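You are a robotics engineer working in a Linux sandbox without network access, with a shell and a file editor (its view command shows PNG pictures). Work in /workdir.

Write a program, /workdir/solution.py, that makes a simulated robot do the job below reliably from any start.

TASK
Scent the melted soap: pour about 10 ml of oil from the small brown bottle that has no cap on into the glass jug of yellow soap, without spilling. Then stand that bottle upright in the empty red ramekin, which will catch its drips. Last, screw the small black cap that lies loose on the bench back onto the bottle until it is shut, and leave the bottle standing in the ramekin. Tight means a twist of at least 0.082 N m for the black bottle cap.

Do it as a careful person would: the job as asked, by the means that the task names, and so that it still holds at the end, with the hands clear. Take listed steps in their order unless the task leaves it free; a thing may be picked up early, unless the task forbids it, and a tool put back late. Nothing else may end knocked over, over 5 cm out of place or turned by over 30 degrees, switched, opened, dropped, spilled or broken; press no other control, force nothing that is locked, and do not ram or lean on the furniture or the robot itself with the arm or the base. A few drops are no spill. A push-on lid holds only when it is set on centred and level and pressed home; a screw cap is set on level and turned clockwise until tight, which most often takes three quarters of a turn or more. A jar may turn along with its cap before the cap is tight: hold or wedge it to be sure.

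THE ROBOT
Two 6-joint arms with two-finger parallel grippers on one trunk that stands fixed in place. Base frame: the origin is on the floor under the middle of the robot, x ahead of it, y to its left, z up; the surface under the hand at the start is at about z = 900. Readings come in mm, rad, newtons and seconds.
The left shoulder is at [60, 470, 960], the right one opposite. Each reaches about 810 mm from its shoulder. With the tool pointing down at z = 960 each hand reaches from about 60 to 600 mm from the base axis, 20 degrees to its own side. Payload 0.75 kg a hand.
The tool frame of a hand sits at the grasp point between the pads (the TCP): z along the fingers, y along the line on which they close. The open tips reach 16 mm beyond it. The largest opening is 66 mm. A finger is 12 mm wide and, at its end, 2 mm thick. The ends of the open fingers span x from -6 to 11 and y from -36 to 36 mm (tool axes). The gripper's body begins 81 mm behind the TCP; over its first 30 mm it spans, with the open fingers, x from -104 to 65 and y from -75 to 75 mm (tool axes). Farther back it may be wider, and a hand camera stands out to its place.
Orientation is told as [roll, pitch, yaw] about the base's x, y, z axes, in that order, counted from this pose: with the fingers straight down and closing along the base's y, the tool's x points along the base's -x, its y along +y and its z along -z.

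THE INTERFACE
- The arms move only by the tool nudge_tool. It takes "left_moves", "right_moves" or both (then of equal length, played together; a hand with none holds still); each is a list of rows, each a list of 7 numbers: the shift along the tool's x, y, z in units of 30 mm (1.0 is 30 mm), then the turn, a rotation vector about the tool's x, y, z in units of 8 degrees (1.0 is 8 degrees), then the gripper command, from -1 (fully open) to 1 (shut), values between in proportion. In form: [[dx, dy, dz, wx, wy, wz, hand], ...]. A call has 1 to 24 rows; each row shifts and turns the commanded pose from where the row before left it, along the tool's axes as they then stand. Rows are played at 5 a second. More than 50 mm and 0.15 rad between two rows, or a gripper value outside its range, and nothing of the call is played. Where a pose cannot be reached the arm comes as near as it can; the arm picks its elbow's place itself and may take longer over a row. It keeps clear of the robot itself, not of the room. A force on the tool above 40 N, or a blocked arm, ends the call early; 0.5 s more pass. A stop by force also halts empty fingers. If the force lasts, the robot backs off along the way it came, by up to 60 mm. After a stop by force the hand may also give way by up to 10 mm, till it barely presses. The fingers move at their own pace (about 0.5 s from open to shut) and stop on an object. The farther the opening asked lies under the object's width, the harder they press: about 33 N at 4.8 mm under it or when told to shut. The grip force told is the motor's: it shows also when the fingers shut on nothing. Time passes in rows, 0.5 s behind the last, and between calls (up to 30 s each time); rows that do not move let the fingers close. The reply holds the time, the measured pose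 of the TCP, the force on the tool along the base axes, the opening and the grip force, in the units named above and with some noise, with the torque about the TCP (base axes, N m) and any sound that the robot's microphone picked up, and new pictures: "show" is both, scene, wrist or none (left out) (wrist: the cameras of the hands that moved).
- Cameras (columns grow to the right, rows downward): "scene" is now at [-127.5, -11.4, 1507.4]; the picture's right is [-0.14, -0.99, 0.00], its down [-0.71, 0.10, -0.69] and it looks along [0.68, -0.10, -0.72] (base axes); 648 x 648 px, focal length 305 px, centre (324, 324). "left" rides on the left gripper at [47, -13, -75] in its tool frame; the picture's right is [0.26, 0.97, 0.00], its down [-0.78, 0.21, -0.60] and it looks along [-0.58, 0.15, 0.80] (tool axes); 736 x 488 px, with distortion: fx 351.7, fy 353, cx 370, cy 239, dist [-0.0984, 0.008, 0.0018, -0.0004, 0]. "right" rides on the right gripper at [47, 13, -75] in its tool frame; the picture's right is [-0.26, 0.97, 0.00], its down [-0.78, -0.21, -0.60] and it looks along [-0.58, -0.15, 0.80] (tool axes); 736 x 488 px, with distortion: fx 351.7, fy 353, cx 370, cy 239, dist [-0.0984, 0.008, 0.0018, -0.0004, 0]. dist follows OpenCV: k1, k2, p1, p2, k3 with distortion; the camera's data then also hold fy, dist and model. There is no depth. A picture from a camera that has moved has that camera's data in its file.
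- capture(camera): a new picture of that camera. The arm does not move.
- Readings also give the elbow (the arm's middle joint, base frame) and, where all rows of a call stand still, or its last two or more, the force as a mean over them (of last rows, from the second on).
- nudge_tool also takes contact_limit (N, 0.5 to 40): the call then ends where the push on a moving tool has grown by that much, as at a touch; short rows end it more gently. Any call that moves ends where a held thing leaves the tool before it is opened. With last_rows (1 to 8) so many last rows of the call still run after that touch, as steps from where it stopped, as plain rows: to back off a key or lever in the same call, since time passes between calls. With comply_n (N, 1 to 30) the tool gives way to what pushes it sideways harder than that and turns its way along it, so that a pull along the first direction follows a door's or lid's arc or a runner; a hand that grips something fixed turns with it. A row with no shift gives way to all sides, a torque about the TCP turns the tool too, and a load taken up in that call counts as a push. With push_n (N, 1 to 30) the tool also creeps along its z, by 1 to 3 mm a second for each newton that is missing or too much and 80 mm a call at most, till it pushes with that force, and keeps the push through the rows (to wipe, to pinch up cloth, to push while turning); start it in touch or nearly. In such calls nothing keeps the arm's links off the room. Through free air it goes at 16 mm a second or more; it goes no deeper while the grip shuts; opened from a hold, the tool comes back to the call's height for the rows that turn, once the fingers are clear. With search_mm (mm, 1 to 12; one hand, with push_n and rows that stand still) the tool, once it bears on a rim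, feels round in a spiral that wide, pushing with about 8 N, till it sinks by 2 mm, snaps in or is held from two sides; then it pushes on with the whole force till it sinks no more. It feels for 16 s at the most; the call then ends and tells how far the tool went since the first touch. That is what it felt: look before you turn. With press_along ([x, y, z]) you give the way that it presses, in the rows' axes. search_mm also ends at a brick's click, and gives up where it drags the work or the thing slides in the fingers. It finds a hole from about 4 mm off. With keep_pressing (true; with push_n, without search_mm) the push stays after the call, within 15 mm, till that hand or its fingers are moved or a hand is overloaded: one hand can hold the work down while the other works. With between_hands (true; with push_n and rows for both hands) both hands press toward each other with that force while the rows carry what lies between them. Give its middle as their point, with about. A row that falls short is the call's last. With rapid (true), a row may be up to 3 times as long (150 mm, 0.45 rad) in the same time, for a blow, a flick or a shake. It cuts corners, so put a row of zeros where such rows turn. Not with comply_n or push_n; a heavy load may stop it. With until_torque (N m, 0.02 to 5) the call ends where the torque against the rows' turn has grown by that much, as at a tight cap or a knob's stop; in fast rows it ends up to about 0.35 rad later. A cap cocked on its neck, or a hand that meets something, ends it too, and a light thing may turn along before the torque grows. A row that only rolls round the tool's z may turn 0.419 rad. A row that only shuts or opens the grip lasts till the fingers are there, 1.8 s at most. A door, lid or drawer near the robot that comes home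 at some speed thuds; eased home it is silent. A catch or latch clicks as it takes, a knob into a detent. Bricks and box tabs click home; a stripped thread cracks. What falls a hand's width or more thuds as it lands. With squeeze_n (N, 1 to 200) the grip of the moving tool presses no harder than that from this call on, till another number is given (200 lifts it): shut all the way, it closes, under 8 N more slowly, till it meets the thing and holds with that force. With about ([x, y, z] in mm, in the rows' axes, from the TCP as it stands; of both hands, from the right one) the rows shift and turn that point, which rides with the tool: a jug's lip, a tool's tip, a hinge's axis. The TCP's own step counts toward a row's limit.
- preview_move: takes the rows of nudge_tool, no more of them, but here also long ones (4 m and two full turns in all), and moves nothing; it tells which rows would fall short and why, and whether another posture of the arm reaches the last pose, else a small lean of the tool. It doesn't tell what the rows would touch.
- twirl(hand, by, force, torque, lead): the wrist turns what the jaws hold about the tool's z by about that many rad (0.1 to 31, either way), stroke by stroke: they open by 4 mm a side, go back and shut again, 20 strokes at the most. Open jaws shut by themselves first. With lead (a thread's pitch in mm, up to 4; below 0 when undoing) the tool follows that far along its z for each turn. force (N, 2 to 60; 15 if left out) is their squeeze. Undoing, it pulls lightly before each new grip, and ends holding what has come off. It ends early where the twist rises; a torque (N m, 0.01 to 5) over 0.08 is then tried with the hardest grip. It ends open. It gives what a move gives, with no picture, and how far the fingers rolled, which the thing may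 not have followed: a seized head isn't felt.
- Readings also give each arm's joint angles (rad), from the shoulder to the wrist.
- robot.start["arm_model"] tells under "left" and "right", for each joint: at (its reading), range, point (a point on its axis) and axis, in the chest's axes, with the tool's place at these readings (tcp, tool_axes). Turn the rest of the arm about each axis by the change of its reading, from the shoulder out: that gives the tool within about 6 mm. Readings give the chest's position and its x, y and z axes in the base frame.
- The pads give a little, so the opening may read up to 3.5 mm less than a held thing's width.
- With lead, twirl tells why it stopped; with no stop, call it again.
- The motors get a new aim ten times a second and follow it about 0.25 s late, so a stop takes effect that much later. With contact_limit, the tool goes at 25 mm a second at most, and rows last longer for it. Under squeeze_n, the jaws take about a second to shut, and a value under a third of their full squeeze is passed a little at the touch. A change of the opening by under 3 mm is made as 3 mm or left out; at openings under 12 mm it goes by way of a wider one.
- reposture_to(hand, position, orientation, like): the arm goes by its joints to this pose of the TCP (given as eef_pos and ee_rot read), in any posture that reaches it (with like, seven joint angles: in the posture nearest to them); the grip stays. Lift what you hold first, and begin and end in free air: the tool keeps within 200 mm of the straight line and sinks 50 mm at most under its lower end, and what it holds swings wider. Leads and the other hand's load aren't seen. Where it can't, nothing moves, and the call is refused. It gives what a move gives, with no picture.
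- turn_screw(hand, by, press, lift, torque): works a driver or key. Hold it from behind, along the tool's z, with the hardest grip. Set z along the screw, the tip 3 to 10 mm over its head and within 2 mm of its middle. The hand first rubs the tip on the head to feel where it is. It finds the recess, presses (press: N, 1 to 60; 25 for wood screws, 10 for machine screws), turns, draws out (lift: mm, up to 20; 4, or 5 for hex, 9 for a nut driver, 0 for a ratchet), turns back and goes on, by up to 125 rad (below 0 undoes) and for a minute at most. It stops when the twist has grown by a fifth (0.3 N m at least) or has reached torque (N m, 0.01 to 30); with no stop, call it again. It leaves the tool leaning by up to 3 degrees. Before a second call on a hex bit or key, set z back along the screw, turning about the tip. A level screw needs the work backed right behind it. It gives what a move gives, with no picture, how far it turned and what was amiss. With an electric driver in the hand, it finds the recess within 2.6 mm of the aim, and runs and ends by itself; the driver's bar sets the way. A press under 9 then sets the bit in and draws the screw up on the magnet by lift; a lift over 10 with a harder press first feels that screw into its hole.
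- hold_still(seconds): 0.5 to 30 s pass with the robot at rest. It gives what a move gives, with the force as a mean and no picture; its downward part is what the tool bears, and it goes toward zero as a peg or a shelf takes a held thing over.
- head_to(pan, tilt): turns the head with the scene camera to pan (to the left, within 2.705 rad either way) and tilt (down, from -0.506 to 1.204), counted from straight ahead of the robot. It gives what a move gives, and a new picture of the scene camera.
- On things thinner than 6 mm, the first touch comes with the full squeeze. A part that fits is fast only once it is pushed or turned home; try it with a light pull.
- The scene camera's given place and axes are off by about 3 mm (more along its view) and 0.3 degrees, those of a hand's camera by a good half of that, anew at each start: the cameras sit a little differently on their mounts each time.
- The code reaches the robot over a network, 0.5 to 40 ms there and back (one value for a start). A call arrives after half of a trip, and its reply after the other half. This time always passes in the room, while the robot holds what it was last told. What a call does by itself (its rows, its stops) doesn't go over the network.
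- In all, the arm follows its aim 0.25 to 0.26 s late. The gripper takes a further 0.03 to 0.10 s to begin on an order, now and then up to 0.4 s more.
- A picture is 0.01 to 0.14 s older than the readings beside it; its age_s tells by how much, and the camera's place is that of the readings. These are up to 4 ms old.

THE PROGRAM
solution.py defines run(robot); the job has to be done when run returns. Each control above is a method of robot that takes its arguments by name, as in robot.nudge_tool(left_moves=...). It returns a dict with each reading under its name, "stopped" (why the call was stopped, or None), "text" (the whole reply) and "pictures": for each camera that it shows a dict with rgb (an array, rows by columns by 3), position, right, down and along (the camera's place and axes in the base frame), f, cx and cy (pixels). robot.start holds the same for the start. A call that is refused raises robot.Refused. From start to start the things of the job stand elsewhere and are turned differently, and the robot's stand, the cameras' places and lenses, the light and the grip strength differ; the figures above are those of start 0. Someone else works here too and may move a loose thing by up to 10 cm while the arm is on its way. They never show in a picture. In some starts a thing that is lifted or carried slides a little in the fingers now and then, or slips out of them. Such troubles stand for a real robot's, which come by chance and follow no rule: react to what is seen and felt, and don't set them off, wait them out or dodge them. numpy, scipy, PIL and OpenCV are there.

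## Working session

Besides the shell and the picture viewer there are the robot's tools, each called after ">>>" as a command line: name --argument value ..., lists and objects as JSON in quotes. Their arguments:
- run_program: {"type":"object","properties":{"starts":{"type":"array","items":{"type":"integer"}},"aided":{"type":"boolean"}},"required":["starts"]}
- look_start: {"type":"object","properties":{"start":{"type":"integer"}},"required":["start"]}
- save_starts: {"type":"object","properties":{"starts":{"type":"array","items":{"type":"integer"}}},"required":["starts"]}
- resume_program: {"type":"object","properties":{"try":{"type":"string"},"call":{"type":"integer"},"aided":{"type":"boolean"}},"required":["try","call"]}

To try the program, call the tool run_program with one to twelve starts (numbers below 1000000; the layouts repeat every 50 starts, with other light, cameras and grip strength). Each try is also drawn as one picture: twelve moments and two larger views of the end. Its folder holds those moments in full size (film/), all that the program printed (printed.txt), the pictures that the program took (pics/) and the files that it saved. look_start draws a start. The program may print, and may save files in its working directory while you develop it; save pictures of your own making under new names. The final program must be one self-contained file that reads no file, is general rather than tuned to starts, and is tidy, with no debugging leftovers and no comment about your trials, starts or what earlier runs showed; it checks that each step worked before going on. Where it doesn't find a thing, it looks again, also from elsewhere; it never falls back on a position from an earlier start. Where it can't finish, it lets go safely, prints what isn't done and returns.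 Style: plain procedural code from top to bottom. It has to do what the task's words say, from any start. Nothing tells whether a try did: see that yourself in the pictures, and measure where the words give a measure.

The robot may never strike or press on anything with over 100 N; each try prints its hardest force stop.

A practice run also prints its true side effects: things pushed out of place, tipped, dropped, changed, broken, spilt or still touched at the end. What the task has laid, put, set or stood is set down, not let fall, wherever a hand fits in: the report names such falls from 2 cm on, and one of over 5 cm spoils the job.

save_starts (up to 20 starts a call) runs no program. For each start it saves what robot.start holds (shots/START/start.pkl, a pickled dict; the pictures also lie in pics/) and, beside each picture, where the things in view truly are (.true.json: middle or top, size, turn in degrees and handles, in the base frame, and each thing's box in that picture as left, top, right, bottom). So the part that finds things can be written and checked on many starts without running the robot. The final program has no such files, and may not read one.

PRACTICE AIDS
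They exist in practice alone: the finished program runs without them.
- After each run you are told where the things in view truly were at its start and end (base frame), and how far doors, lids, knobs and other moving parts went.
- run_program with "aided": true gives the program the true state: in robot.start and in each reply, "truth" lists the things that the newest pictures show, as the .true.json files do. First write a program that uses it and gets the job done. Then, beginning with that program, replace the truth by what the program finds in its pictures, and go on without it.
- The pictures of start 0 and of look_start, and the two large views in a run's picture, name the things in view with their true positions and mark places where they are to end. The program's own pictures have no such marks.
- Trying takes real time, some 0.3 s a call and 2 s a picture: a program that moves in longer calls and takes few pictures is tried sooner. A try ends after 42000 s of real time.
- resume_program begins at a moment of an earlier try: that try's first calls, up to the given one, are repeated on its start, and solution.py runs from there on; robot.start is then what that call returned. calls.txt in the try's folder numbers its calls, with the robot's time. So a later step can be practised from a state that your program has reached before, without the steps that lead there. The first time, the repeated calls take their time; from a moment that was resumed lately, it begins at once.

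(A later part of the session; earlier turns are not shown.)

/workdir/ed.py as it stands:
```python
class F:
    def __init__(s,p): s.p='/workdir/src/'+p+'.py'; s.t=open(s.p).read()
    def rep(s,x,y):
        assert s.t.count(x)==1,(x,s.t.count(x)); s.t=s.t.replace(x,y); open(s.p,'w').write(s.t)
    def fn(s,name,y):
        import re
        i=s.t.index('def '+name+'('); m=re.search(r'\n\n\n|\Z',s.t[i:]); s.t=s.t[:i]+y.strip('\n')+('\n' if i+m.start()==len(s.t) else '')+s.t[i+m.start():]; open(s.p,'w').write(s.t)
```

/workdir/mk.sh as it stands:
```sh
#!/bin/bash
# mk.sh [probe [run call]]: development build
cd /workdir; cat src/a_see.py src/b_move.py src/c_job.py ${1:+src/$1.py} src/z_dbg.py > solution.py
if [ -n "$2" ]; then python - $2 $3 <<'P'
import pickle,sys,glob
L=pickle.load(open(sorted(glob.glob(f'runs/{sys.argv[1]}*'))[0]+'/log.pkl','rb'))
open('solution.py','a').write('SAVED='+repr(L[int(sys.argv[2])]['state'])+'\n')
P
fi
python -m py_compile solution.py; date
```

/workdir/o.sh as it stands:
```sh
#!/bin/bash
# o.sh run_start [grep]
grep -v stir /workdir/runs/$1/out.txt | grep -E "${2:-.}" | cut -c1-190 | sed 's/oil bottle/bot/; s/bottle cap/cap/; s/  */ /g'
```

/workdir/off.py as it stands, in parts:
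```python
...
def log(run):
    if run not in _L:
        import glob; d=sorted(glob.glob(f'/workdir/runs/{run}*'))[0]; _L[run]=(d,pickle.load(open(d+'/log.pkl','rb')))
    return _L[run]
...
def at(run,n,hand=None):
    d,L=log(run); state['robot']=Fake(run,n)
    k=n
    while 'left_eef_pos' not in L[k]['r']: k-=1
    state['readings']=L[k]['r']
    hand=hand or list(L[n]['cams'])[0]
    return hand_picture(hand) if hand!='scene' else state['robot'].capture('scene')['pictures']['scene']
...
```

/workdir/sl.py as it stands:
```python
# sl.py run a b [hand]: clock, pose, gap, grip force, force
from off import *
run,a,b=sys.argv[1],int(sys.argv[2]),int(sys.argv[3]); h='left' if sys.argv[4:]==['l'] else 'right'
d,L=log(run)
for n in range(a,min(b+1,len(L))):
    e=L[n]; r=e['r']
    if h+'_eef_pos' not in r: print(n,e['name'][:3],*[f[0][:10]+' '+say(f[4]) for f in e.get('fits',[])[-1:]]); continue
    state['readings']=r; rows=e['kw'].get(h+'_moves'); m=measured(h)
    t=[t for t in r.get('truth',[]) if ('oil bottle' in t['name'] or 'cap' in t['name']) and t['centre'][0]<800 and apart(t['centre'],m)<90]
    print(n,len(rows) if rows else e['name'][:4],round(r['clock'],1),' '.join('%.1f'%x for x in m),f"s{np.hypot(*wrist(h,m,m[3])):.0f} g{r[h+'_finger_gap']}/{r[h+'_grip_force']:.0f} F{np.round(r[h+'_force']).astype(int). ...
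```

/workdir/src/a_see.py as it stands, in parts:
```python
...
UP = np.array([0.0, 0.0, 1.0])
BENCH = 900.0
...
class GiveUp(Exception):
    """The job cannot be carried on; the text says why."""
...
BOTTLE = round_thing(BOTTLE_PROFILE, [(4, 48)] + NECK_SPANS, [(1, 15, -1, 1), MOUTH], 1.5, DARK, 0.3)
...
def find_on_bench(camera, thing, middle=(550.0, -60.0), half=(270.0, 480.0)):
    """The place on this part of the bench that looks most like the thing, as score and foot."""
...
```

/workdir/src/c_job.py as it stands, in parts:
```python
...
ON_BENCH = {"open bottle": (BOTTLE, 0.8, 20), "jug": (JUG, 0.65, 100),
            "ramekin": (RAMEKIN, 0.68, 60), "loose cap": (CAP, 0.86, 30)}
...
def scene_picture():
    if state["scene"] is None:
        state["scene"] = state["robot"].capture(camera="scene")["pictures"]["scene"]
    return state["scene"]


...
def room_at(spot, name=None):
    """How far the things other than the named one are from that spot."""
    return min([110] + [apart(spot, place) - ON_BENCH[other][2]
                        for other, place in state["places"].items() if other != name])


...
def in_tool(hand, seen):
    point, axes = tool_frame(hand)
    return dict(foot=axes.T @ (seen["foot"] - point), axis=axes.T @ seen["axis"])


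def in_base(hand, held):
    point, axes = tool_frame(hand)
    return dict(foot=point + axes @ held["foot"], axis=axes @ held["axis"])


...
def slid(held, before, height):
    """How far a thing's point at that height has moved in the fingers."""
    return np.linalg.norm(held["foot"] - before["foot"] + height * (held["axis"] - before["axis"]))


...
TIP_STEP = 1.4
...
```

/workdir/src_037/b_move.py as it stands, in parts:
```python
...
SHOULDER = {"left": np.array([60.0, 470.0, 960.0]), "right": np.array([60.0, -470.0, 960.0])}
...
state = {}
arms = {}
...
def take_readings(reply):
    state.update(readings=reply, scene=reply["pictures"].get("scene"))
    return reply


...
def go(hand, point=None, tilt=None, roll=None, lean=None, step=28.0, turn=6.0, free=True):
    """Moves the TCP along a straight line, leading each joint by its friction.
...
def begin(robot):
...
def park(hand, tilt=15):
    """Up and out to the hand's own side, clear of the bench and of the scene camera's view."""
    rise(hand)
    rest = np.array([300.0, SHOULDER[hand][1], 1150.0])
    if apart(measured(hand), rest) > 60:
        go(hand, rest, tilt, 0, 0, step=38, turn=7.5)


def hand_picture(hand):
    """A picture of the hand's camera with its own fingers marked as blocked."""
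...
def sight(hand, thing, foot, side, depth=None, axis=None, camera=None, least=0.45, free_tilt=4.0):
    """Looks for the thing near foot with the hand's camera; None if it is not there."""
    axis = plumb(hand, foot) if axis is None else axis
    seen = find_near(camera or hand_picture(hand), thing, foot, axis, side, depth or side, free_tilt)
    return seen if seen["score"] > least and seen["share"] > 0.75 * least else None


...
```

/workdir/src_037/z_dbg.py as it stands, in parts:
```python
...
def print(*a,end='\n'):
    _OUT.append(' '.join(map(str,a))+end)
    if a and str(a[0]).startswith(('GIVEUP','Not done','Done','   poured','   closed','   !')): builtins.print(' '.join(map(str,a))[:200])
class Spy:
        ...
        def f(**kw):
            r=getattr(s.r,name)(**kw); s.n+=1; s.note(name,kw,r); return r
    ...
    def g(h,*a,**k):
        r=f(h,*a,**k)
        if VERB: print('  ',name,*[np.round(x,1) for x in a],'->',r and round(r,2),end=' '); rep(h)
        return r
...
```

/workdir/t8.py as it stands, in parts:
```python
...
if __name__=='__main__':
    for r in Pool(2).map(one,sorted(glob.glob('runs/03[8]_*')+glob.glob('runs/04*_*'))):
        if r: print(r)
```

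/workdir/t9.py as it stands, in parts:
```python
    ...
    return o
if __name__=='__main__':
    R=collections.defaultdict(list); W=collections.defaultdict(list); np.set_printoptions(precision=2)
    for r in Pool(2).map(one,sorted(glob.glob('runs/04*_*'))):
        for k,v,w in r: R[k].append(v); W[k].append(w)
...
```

View /workdir/m.png

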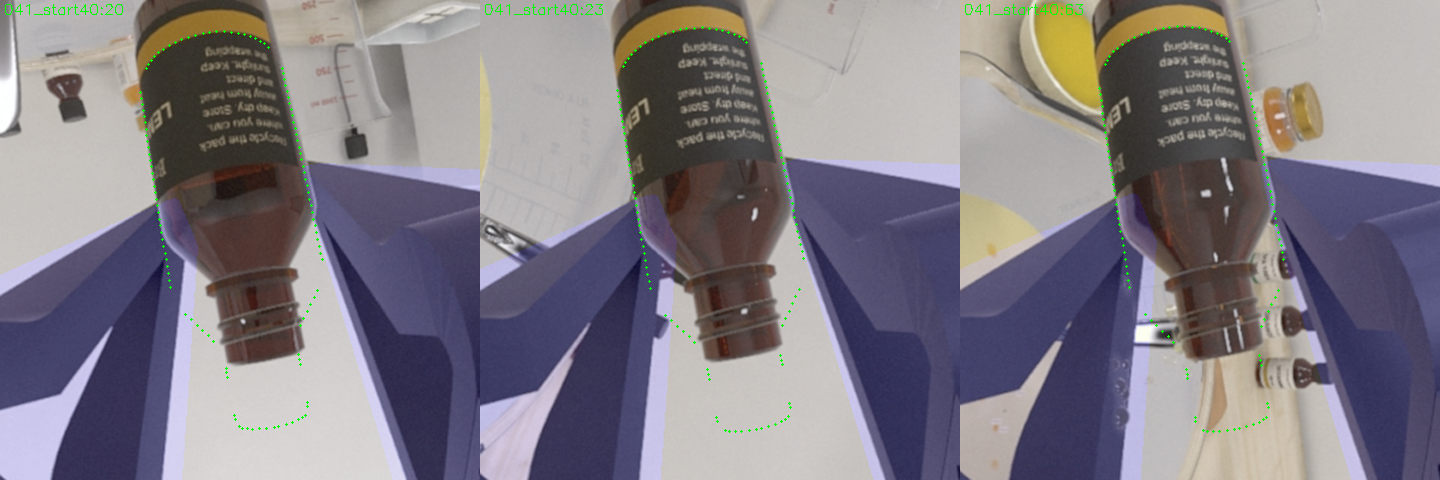

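```bash
cd /workdir && python - <<'E'
from ed import F
c=F('c_job')
c.fn('sight_held','''
def sight_held(hand, thing, held, camera=None):
    """Where the thing now lies in the fingers, since it may slide; None if it is not seen there.
    The search widens for as long as the outline fits poorly."""
    was, camera, best = in_base(hand, held), camera or hand_picture(hand), None
    for side, free_tilt in ((0, 3), (6, 4), (16, 15)):
        seen = sight(hand, thing, was["foot"], side, axis=was["axis"], camera=camera, least=0.5, free_tilt=free_tilt)
        if seen and (not best or seen["share"] > best["share"] + 0.1):
            best = seen
        if best and best["share"] > 0.75:
            break
    return best and in_tool(hand, best)
''')
E
./o.sh 041_start40 'BOTTLE sc' | head -4; python sl.py 041_start40 8 14 | grep -v cap
cat > t10.py <<'E'
from off import *
import glob,re
from multiprocessing import Pool
_f=find_near; F=[]
def find_near(*a): g=_f(*a); F.append(g); return g
def one(d):
    run=d[5:]; _,L=log(run); o=[]; held=None
    for n,e in enumerate(L):
        fs=[f for f in e.get('fits',[]) if f[0]=='BOTTLE']
        if not fs or 'scene' in e['cams']: continue
        cam=at(run,n); h=list(e['cams'])[0]; name,foot,a,k,f=fs[0]
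        if a[1]==6: held=in_tool(h,_f(cam,BOTTLE,foot,*a))
        elif a[1]==4 and held:
            F.clear(); now=sight_held(h,BOTTLE,held,cam)
            if not now: o.append(f'{n}:lost'); continue
            s=max(slid(now,held,z) for z in (0,78)); held=now
            if len(F)>1 or s>3.5: o.append(f"{n}:{'>'.join('%.2f'%g['share'] for g in F)} s{s:.0f} h{-held['foot']@held['axis']:.0f}".replace('0.','.'))
    if o: return run[1:].replace('_start',':')+' '+' | '.join(o)
if __name__=='__main__':
    for r in Pool(2).map(one,sorted(glob.glob('runs/03[8]_*')+glob.glob('runs/04*_*'))):
        if r: print(r)
E
python t10.py
```

```text
 fit#4 BOTTLE sc=0.84 sh=0.76 foot=[373.1 65. 896. ] d=[-0. 8.7 -4. ] ax=[-4.2 2.4]
 fit#7 BOTTLE sc=0.79 sh=0.74 foot=[369.4 63.7 897.5] d=[-3.7 -1.3 1.5] ax=[-3.8 2.8]
 fit#9 BOTTLE sc=0.84 sh=0.77 foot=[369.3 63.2 897.3] d=[-0.2 -0.5 -0.2] ax=[-3.9 2.7]
 fit#11 BOTTLE sc=0.72 sh=0.70 foot=[367.6 60.2 899.3] d=[-1.6 -2.9 2. ] ax=[-2.9 3.7]
8 5 12.6 354.1 44.9 949.3 46.4 -6.1 -0.4 s466 g65.9/0 F[-6,-15,-2] tw-0.07 tle:373,53,900t0
10 3 13.8 364.1 63.4 941.5 46.7 -6.5 -0.4 s483 g65.9/0 F[-8,-14,-1] tw-0.07 tle:373,53,900t0
12 3 15.2 364.4 63.7 941.8 46.9 -6.5 -0.4 s483 g31.4/33 F[-3,-6,2] tw-0.05 tle:373,53,900t0
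13 4 17.1 363.7 64.4 955.3 46.7 -6.5 -0.4 s487 g31.0/33 F[-1,-1,-9] tw0.01 tle:372,54,901t0
38:19 115: s13 h53
38:21 139: s10 h53 | 197: s4 h42 | 204: s4 h49
38:26 21: s5 h47 | 24: s4 h51
40:29 18: s12 h55
40:34 16: s4 h43
40:36 14: s4 h43
41:40 14: s11 h55
41:45 111: s4 h51
41:49 17: s5 h44
```

```bash
cd /workdir && python - <<'E'
from ed import F
c=F('c_job')
c.fn('locate','''
def on_arc(hand, distance, angle):
    """The spot on the bench at that distance from the shoulder and that angle toward the other arm."""
    angle = np.radians(angle if hand == "right" else -angle)
    return np.r_[SHOULDER[hand][:2] + distance * np.array([np.cos(angle), np.sin(angle)]), BENCH]


def views():
    """Pictures of the bench: as things stand, then with open hands parked and the head turned, then from the hands."""
    yield scene_picture()
    free_hands = [hand for hand in ("right", "left") if arms[hand]["grip"] < 1]
    for hand in free_hands:
        park(hand)
    pan, tilt = state["robot"].start["head pan, tilt"]
    for swing in (0, -0.3, 0.3, 0):
        take_readings(state["robot"].head_to(pan=pan + swing, tilt=tilt))
        yield scene_picture()
    for hand in free_hands:
        for angle in (10, 35):
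            go(hand, on_arc(hand, 450, angle) + 200 * UP, 15, 0, 0)
            camera = hand_picture(hand)
            park(hand)
            yield camera


def locate(name):
    """Where the thing stands, from the first view that shows it."""
    thing, least, _ = ON_BENCH[name]
    for camera in views():
        score, foot = find_on_bench(camera, thing)
        if score > least:
            state["places"][name] = foot
            return foot
    raise GiveUp("the " + name + " is not seen standing anywhere on the bench")
''')
c.fn('glance','''
def glance(name):
    """The thing's last known place, brought up to date if the scene camera sees it as things stand."""
    thing, least, _ = ON_BENCH[name]
    area = (state["places"][name], (60, 60)) if name in state["places"] else ()
    score, foot = find_on_bench(scene_picture(), thing, *area)
    if score > least:
        state["places"][name] = foot
    return state["places"].get(name)
''')
c.fn('free_spot','''
def free_spot(hand, distance, angle, name=None):
    """The spot on that arc and near that angle which has most room for the named thing."""
    spots = [on_arc(hand, distance, angle + aside) for aside in (0, 4, -4, 8, -8, 12, -12, 16, -16)]
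    return max(spots, key=lambda spot: room_at(spot, name))
''')
c.rep('''        locate("loose cap")
        slider''','''        glance("loose cap")
        slider''')
c.rep('2.5 * TIP_STEP','4.5 * TIP_STEP')
E
cat > src/p10.py <<'E'
def probe(robot):
    begin(robot)
    for k,camera in enumerate(views()):
        if k>4:
            builtins.print(k,[(n[-3:],round(s,2),f[:2].round().astype(int).tolist()) for n in ON_BENCH for s,f in [find_on_bench(camera,ON_BENCH[n][0])] if s>ON_BENCH[n][1]-.15])
E
./mk.sh p10
```

```text
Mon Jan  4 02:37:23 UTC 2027
```

>>> run_program --starts '[39,22]' --aided true

```text
start 39: the program crashed; ended at 13 s after 8 calls; force stops 0; side effects: none; picture: runs/042_start39/film.png
truly, at the start (base frame, mm): lemongrass oil bottle middle [548.0, -255.0, 939.0], turned 4.0 degrees; glass measuring jug middle [704.0, -139.0, 954.0], turned 111.0 degrees; ramekin middle [455.0, 92.0, 923.0], turned -35.0 degrees; microwave time dial middle [640.0, 548.0, 1046.0], turned to 0.0 degrees (shut 0.0, open 330.0); microwave start button middle [650.0, 527.0, 946.0], slid to -0.0 (shut 0.0, open 2.0); microwave stop button middle [647.0, 571.0, 946.0], slid to -0.0 (shut 0.0, open 2.0)
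truly, at the end (base frame, mm): lemongrass oil bottle middle [548.0, -255.0, 939.0], turned 4.0 degrees; glass measuring jug middle [704.0, -139.0, 954.0], turned 111.0 degrees; ramekin middle [455.0, 92.0, 923.0], turned -35.0 degrees; microwave time dial middle [640.0, 548.0, 1046.0], turned to 0.0 degrees (shut 0.0, open 330.0); microwave start button middle [650.0, 527.0, 946.0], slid to -0.0 (shut 0.0, open 2.0); microwave stop button middle [647.0, 571.0, 946.0], slid to -0.0 (shut 0.0, open 2.0); soap mould middle [659.0, -400.0, 914.0], turned -85.0 degrees; soap mould middle [669.0, -525.0, 914.0], turned -85.0 degrees
truly, parts that move: microwave time dial turns from 0 (shut) to 330 (open) degrees: 0 at the start, 0 to 0 on the way, 0 at the end; microwave start button slides from 0 (shut) to 2 (open) mm: -0 at the start, -0 to -0 on the way, -0 at the end; microwave stop button slides from 0 (shut) to 2 (open) mm: -0 at the start, -0 to -0 on the way, -0 at the end; spray button slides from 0 (shut) to 6 (open) mm: -0 at the start, -0 to -0 on the way, -0 at the end; on key of the thermometer slides from 0 (shut) to 2 (open) mm: -0 at the start, -0 to -0 on the way, -0 at the end
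Traceback (most recent call last):
  File "solution.py", line 1344, in run
    try: _main(spy)
         ~~~~~^^^^^
  File "solution.py", line 1263, in probe
    builtins.print(k,[(n[-3:],round(s,2),f[:2].round().astype(int).tolist()) for n in ON_BENCH for s,f in [find_on_bench(camera,ON_BENCH[n][0])] if s>ON_BENCH[n][1]-.15])
                                                                                                           ~~~~~~~~~~~~~^^^^^^^^^^^^^^^^^^^^^^^
  File "solution.py", line 1335, in find_on_bench
    r=_fob(camera,thing,*a); name=[n for n,v in globals().items() if v is thing and n.isupper()][0]
  File "solution.py", line 217, in find_on_bench
    foot, score = max((best_shift(camera, image, thing, np.array([x, y, BENCH]), UP, shifts, gap)
                  ~~~^^^^^^^^^^^^^^^^^^^^^^^^^^^^^^^^^^^^^^^^^^^^^^^^^^^^^^^^^^^^^^^^^^^^^^^^^^^^
  File "solution.py", line 217, in <genexpr>
    foot, score = max((best_shift(camera, image, thing, np.array([x, y, BENCH]), UP, shifts, gap)
                       ~~~~~~~~~~^^^^^^^^^^^^^^^^^^^^^^^^^^^^^^^^^^^^^^^^^^^^^^^^^^^^^^^^^^^^^^^^
  File "solution.py", line 156, in best_shift
    step = sample(camera, image, points - normals) - sample(camera, image, points + normals)
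           ~~~~~~^^^^^^^^^^^^^^^^^^^^^^^^^^^^^^^^^
  File "solution.py", line 103, in sample
    values = cv2.remap(image, grid, None, cv2.INTER_LINEAR, borderValue=np.nan)
cv2.error: OpenCV(4.12.0) /io/opencv/modules/imgproc/src/imgwarp.cpp:1703: error: (-215:Assertion failed) !_map1.empty() in function 'remap'

start 22: the program crashed; ended at 10 s after 7 calls; force stops 0; side effects: none; picture: runs/042_start22/film.png
truly, at the start (base frame, mm): lemongrass oil bottle middle [484.0, -61.0, 939.0], turned 77.0 degrees; glass measuring jug middle [663.0, -94.0, 954.0], turned 103.0 degrees; ramekin middle [538.0, 135.0, 923.0], turned 16.0 degrees; soap mould middle [571.0, -470.0, 914.0], turned -94.0 degrees; soap mould middle [580.0, -345.0, 914.0], turned -94.0 degrees; microwave time dial middle [703.0, 595.0, 1046.0], turned to 0.0 degrees (shut 0.0, open 330.0); black bottle cap middle [535.0, -197.0, 908.0], turned -94.0 degrees; soap mould middle [671.0, -477.0, 914.0], turned -94.0 degrees
truly, at the end (base frame, mm): lemongrass oil bottle middle [484.0, -61.0, 939.0], turned 77.0 degrees; glass measuring jug middle [663.0, -94.0, 954.0], turned 103.0 degrees; ramekin middle [538.0, 135.0, 923.0], turned 16.0 degrees; soap mould middle [571.0, -470.0, 914.0], turned -94.0 degrees; soap mould middle [580.0, -345.0, 914.0], turned -94.0 degrees; black bottle cap middle [535.0, -197.0, 908.0], turned -94.0 degrees; microwave time dial middle [703.0, 595.0, 1046.0], turned to 0.0 degrees (shut 0.0, open 330.0); soap mould middle [671.0, -477.0, 914.0], turned -94.0 degrees
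truly, parts that move: microwave time dial turns from 0 (shut) to 330 (open) degrees: 0 at the start, 0 to 0 on the way, 0 at the end; on key of the thermometer slides from 0 (shut) to 2 (open) mm: -0 at the start, -0 to -0 on the way, -0 at the end; spray button slides from 0 (shut) to 6 (open) mm: -0 at the start, -0 to -0 on the way, -0 at the end
Traceback (most recent call last):
  File "solution.py", line 1344, in run
    try: _main(spy)
         ~~~~~^^^^^
  File "solution.py", line 1263, in probe
    builtins.print(k,[(n[-3:],round(s,2),f[:2].round().astype(int).tolist()) for n in ON_BENCH for s,f in [find_on_bench(camera,ON_BENCH[n][0])] if s>ON_BENCH[n][1]-.15])
                                                                                                           ~~~~~~~~~~~~~^^^^^^^^^^^^^^^^^^^^^^^
  File "solution.py", line 1335, in find_on_bench
    r=_fob(camera,thing,*a); name=[n for n,v in globals().items() if v is thing and n.isupper()][0]
  File "solution.py", line 217, in find_on_bench
    foot, score = max((best_shift(camera, image, thing, np.array([x, y, BENCH]), UP, shifts, gap)
                  ~~~^^^^^^^^^^^^^^^^^^^^^^^^^^^^^^^^^^^^^^^^^^^^^^^^^^^^^^^^^^^^^^^^^^^^^^^^^^^^
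  File "solution.py", line 217, in <genexpr>
    foot, score = max((best_shift(camera, image, thing, np.array([x, y, BENCH]), UP, shifts, gap)
                       ~~~~~~~~~~^^^^^^^^^^^^^^^^^^^^^^^^^^^^^^^^^^^^^^^^^^^^^^^^^^^^^^^^^^^^^^^^
  File "solution.py", line 156, in best_shift
    step = sample(camera, image, points - normals) - sample(camera, image, points + normals)
           ~~~~~~^^^^^^^^^^^^^^^^^^^^^^^^^^^^^^^^^
  File "solution.py", line 103, in sample
    values = cv2.remap(image, grid, None, cv2.INTER_LINEAR, borderValue=np.nan)
cv2.error: OpenCV(4.12.0) /io/opencv/modules/imgproc/src/imgwarp.cpp:1703: error: (-215:Assertion failed) !_map1.empty() in function 'remap'
```

```bash
cd /workdir && ls && cat mk.sh fin.sh && wc -l src/* && cat src/a_see.py
```

```text
__pycache__
boost.py
crops.py
dev
ed.py
fin.sh
final_try.py
forces.py
hv.py
hv2.py
hv3.py
jf.py
jf2.py
kin.py
lag.py
lay.py
lay2.py
lg.py
m.png
m1.png
m2.png
mk.sh
mont.py
o.sh
off.py
pics
pin.py
prof.py
pv.py
reach.py
rect.py
runs
shots
sl.py
solution.py
spill.sh
src
src_037
start0
stir.py
stirs.pkl
sum.sh
t1.py
t10.py
t2.py
t3.py
t4.py
t5.py
t6.py
t7.py
t8.py
t9.py
tab.py
tscene.py
v.py
zoom.py
#!/bin/bash
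# mk.sh [probe [run call]]: development build
cd /workdir; cat src/a_see.py src/b_move.py src/c_job.py ${1:+src/$1.py} src/z_dbg.py > solution.py
if [ -n "$2" ]; then python - $2 $3 <<'P'
import pickle,sys,glob
L=pickle.load(open(sorted(glob.glob(f'runs/{sys.argv[1]}*'))[0]+'/log.pkl','rb'))
open('solution.py','a').write('SAVED='+repr(L[int(sys.argv[2])]['state'])+'\n')
P
fi
python -m py_compile solution.py; date
#!/bin/bash
# final build: the sources without their development lines
cd /workdir; cat src/a_see.py src/b_move.py src/c_job.py | grep -vE "^\s*(print\('   |T\(\)|keep\()" > ${1:-solution.py}
python -m py_compile ${1:-solution.py}; python -m pyflakes ${1:-solution.py} 2>/dev/null; awk 'length>120{print FILENAME": "FNR" long"}' ${1:-solution.py}; wc -l ${1:-solution.py}; grep -n "print(" ${1:-solution.py}
  219 src/a_see.py
  331 src/b_move.py
  708 src/c_job.py
  278 src/c_old.py
    1 src/nopour.py
   18 src/p1.py
    5 src/p10.py
   13 src/p2.py
   24 src/p3.py
   13 src/p4.py
   14 src/p5.py
    6 src/p6.py
    8 src/p7.py
   12 src/p8.py
    4 src/p9.py
   83 src/z_dbg.py
 1737 total
"""Pour oil into the soap, stand the bottle in the ramekin and screw its cap on.

Lengths are in mm and angles in degrees unless they are joint angles (rad).
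"""
import re
import time

import cv2
import numpy as np
from scipy.spatial.transform import Rotation

UP = np.array([0.0, 0.0, 1.0])
BENCH = 900.0


class Miss(Exception):
    """A step has not worked this time; the text says why."""


class GiveUp(Exception):
    """The job cannot be carried on; the text says why."""


def unit(v):
    return v / np.linalg.norm(v, axis=-1, keepdims=True)


def apart(a, b):
    """Distance in the plane of the bench."""
    return float(np.hypot(a[0] - b[0], a[1] - b[1]))


def flat(v):
    return np.array([v[0], v[1], 0.0])


def either_way(most, step):
    """Zero and the multiples of step on both sides of it."""
    return step * np.arange(-(most // step), most // step + 1)


# ---------------------------------------------------------------- seeing
# Every thing of the job is round. It is found by laying its outline on the picture.

def round_thing(profile, spans, rims, step, colour, contrast, floor=-9.0):
    """profile: (height, radius); spans: heights whose sides show well;
    rims: (height, radius, 1 top, -1 bottom or 0 a whole ring, 1 outer arc or -1 the arc across an opening);
    colour: weights of red, green and blue that make the thing stand out by about contrast;
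    floor: whatever has less of that colour counts as the same background."""
    heights, radii = np.array(profile, float).T
    h = np.concatenate([np.linspace(a, b, int((b - a) / step) + 2) for a, b in spans])
    slope = (np.interp(h + 0.3, heights, radii) - np.interp(h - 0.3, heights, radii)) / 0.6
    return dict(side=np.c_[h, np.interp(h, heights, radii), slope], rims=rims, step=step,
                profile=profile, middle=(h.min() + h.max()) / 2,
                colour=np.array(colour, np.float32), contrast=contrast, floor=floor)


DARK = (-1 / 3, -1 / 3, -1 / 3)
BOTTLE_PROFILE = [(0, 14.5), (2, 16.3), (49, 16.3), (52.3, 15.4), (62.5, 7.8), (78.6, 7.65)]
NECK_SPANS = [(54, 60.5), (66.5, 68.5), (76.5, 77.3)]
MOUTH = (78.5, 7.3, 1, 1)
BOTTLE = round_thing(BOTTLE_PROFILE, [(4, 48)] + NECK_SPANS, [(1, 15, -1, 1), MOUTH], 1.5, DARK, 0.3)
BOTTLE_TOP = round_thing(BOTTLE_PROFILE, [(44, 48)] + NECK_SPANS, [MOUTH], 0.6, DARK, 0.25)
NECK_FROM_BELOW = round_thing(BOTTLE_PROFILE[:-1] + [(62.6, 9.5), (66.4, 9.5)], [(54, 60.5), (63.3, 65.3)],
                              [MOUTH], 0.6, DARK, 0.25)
BOTTLE_FROM_ABOVE = round_thing(BOTTLE_PROFILE, [(51.5, 52)], [(51.5, 15.5, 0, 1)], 1.0, (1.1, -1.6, 0.35), 0.06)
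CAP = round_thing([(0, 11), (16, 11)], [(1.5, 14)], [(0, 11, -1, 1), (15.8, 10.6, 1, 1)], 1.0, DARK, 0.4)
CAP_OPENING = round_thing([(0, 8.85), (1, 8.85)], [(0, 0.1)], [(0, 8.85, 0, 1)], 0.6, DARK, 0.12, -0.24)
RAMEKIN = round_thing([(0, 42.8), (35, 43.7), (37, 44.6), (46, 44.6)], [(5, 33), (38, 43)],
                      [(2, 42.4, -1, 1), (46.4, 42.3, 1, -1)], 2.5, (1, -1, 0), 0.15)
RAMEKIN_RIM = round_thing(RAMEKIN["profile"], [(43, 43.5)], [(45, 44.6, 1, 1)], 2.0, (1, -2, 1), 0.1)
JUG = round_thing([(0, 58), (109, 75)], [(30, 104)], [(26, 62, -1, 1), (107, 75, 1, 1)], 4.0,
                  (-0.42, -0.42, 1.08), 0.08)


def capped_bottle(proud):
    """The bottle with its cap standing that much higher than a shut one."""
    profile = BOTTLE_PROFILE[:-1] + [(66 + proud, 7.8), (66.3 + proud, 11), (82.3 + proud, 11)]
    spans = [(44, 48), (54, 60.5), (68 + proud, 80 + proud)]
    return round_thing(profile, spans, [(82.1 + proud, 10.6, 1, 1)], 1.0, DARK, 0.3)


def project(camera, points):
    """Pixels of points given in the base frame."""
    axes = np.array([camera["right"], camera["down"], camera["along"]], float)
    q = (np.asarray(points, float) - camera["position"]) @ axes.T
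    depth = np.maximum(q[..., 2], 1.0)
    x, y = np.clip(q[..., 0] / depth, -1.7, 1.7), np.clip(q[..., 1] / depth, -1.7, 1.7)
    if "dist" in camera:
        k1, k2, p1, p2, k3 = camera["dist"]
        s = x * x + y * y
        gain = 1 + s * (k1 + s * (k2 + s * k3))
        x, y = (x * gain + 2 * p1 * x * y + p2 * (s + 2 * x * x),
                y * gain + 2 * p2 * x * y + p1 * (s + 2 * y * y))
    return np.stack([camera["f"] * x + camera["cx"], camera.get("fy", camera["f"]) * y + camera["cy"]], -1) - 0.5


def sample(camera, image, points):
    """Values of a one-channel image where the points show; NaN outside it."""
    pixels = project(camera, points).astype(np.float32)
    row = pixels.reshape(-1, 2)
    grid = np.r_[row, np.zeros((-len(row) % 512, 2), np.float32)].reshape(-1, 512, 2)
    values = cv2.remap(image, grid, None, cv2.INTER_LINEAR, borderValue=np.nan)
    return values.ravel()[:len(row)].reshape(pixels.shape[:-1])


def tint(camera, thing):
    """How much of the thing's colour each pixel has, whatever the light; NaN where the view is blocked."""
    rgb = cv2.GaussianBlur(camera["rgb"].astype(np.float32), (0, 0), 0.7)
    light = np.float32(np.percentile(rgb[::4, ::4].mean(-1), 80))
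    image = np.maximum(rgb @ thing["colour"] / light, thing["floor"])
    if "blocked" in camera:
        image[camera["blocked"] > 0] = np.nan
    return image


def block(camera, points):
    """Marks the part of the picture that the hull of these points covers as not to be used."""
    mask = camera.setdefault("blocked", np.zeros(camera["rgb"].shape[:2], np.uint8))
    hull = cv2.convexHull(project(camera, points).astype(np.int32))
    cv2.fillConvexPoly(mask, hull, 1)
    cv2.polylines(mask, [hull], True, 1, 5)


def outline(camera, thing, foot, axis):
    """Points of the thing's outline as this camera sees it, with their outward normals."""
    offset = camera["position"] - foot
    eye = offset @ axis
    distance = np.linalg.norm(offset - eye * axis)
    near = (offset - eye * axis) / distance
    across = np.cross(axis, near)
    h, r, slope = thing["side"].T
    cos = (r - slope * (h - eye)) / distance
    h, r, slope, cos = (v[np.abs(cos) < 0.8, None] for v in (h, r, slope, cos))
    points, normals = [], []
    for sign in (-1, 1):
        out = cos * near + sign * np.sqrt(1 - cos * cos) * across
        points.append(foot + h * axis + r * out)
        normals.append(unit(out - slope * axis))
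    for h, r, end, arc in thing["rims"]:
        angle = np.arange(0, 2 * np.pi, thing["step"] / r)[:, None]
        shows = (np.cos(angle[:, 0]) - r / distance) * np.sign((h - eye) * end) * arc > 0.25
        out = (np.cos(angle) * near + np.sin(angle) * across)[shows | (end == 0)]
        rim = foot + h * axis + r * out
        normal = unit(np.cross(np.cross(axis, out), rim - camera["position"]))
        points.append(rim)
        normals.append(normal * np.sign(np.sum(normal * (arc * out + end * axis), 1))[:, None])
    return np.concatenate(points), np.concatenate(normals)


def best_shift(camera, image, thing, foot, axis, shifts, gap):
    """The shifted place at which the outline parts the thing's colour from the rest best."""
    points, normals = outline(camera, thing, foot, axis)
    every = max(1, len(points) // 70)
    points, normals = points[::every] + shifts[:, None], gap * normals[::every]
    step = sample(camera, image, points - normals) - sample(camera, image, points + normals)
    seen = np.maximum(np.isfinite(step).sum(1), 0.6 * len(normals))
    score = np.nansum(np.clip(step / thing["contrast"], -1, 1), 1) / seen
    return foot + shifts[score.argmax()], float(score.max())


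def fit_edges(camera, image, thing, foot, axis, free_tilt, free_height=30.0):
    """Draws the outline onto the nearest edges. Gives foot, axis and the share of it that fits."""
    middle = foot + axis * thing["middle"]
    middle0, axis0 = middle, axis
    prior = 1 / np.array([30, 30, free_height] + [np.radians(free_tilt)] * 3)
    pixel = np.linalg.norm(middle - camera["position"]) / camera["f"]
    for reach in (3, 2, 1.5, 1, 1):
        points, normals = outline(camera, thing, middle - axis * thing["middle"], axis)
        reach = max(reach * thing["step"] ** 0.5, 2.5 * pixel)
        t = np.arange(-reach - 2 * pixel, reach + 2 * pixel, pixel / 2)
        values = sample(camera, image, points[:, None] + t[:, None] * normals[:, None])
        drop, t = values[:, :-6] - values[:, 6:], t[3:-3]
        seen = np.isfinite(drop).all(1)
        drop = np.nan_to_num(drop)
        at, row = np.clip(drop.argmax(1), 1, len(t) - 2), np.arange(len(points))
        before, peak, after = drop[row, at - 1], drop[row, at], drop[row, at + 1]
        edge = t[at] + pixel / 4 * np.clip((before - after) / np.minimum(before - 2 * peak + after, -1e-6), -2, 2)
        found = seen & (peak > thing["contrast"] / 3)
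        design = np.c_[normals, np.cross(points - middle, normals)]
        pull = np.r_[middle0 - middle, np.cross(axis, axis0)]
        change = np.zeros(6)
        for scale in (reach / 2, reach / 4, pixel):
            weight = found / (1 + ((edge - design @ change) / max(scale, pixel)) ** 2) / (3 * pixel)
            change = np.linalg.lstsq(np.r_[design * weight[:, None], np.diag(prior)],
                                     np.r_[edge * weight, pull * prior], rcond=None)[0]
        middle, axis = middle + change[:3], unit(axis + np.cross(change[3:], axis))
    fits = found & (np.abs(edge - design @ change) < max(0.4 * thing["step"], 0.5, 1.2 * pixel))
    return middle - axis * thing["middle"], axis, fits.sum() / max(seen.sum(), 0.5 * len(points))


def find_near(camera, thing, foot, axis=UP, side=10.0, depth=10.0, free_tilt=4.0):
    """The thing within side of the line of sight to where it is expected, and depth along it."""
    image = tint(camera, thing)
    sight = unit(foot + axis * thing["middle"] - camera["position"])
    right = unit(np.cross(sight, camera["down"]))
    step = max(2.0, thing["step"])
    grid = np.meshgrid(either_way(side, step), either_way(side, step), either_way(depth, 8.0))
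    shifts = np.stack(grid, -1).reshape(-1, 3) @ np.array([right, np.cross(sight, right), sight])
    middle, places = foot + axis * thing["middle"], []
    for lean in either_way(1.25 * free_tilt, 5.0):
        leaning = Rotation.from_rotvec(lean * sight, degrees=True).apply(axis)
        places.append(best_shift(camera, image, thing, middle - leaning * thing["middle"], leaning, shifts,
                                 0.75 * step) + (leaning, abs(lean)))
    foot, score, axis, _ = max(places, key=lambda place: place[1] - 0.01 * place[3])
    foot, axis, share = fit_edges(camera, image, thing, foot, axis, free_tilt)
    return dict(foot=foot, axis=axis, score=score, share=share)


def find_on_bench(camera, thing, middle=(550.0, -60.0), half=(270.0, 480.0)):
    """The place on this part of the bench that looks most like the thing, as score and foot."""
    image = tint(camera, thing)
    tile = np.arange(-28.0, 29.0, 4.0)
    shifts = np.stack(np.meshgrid(tile, tile, [0.0]), -1).reshape(-1, 3)
    gap = 1.2 * (np.linalg.norm(camera["position"] - [500, 0, BENCH]) / camera["f"])
    xs, ys = (middle[k] + np.arange(-half[k], half[k] + 1, 60.0) for k in (0, 1))
    foot, score = max((best_shift(camera, image, thing, np.array([x, y, BENCH]), UP, shifts, gap)
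                       for x in xs for y in ys), key=lambda place: place[1])
    return score, fit_edges(camera, image, thing, foot, UP, 0.01, 0.01)[0]
```

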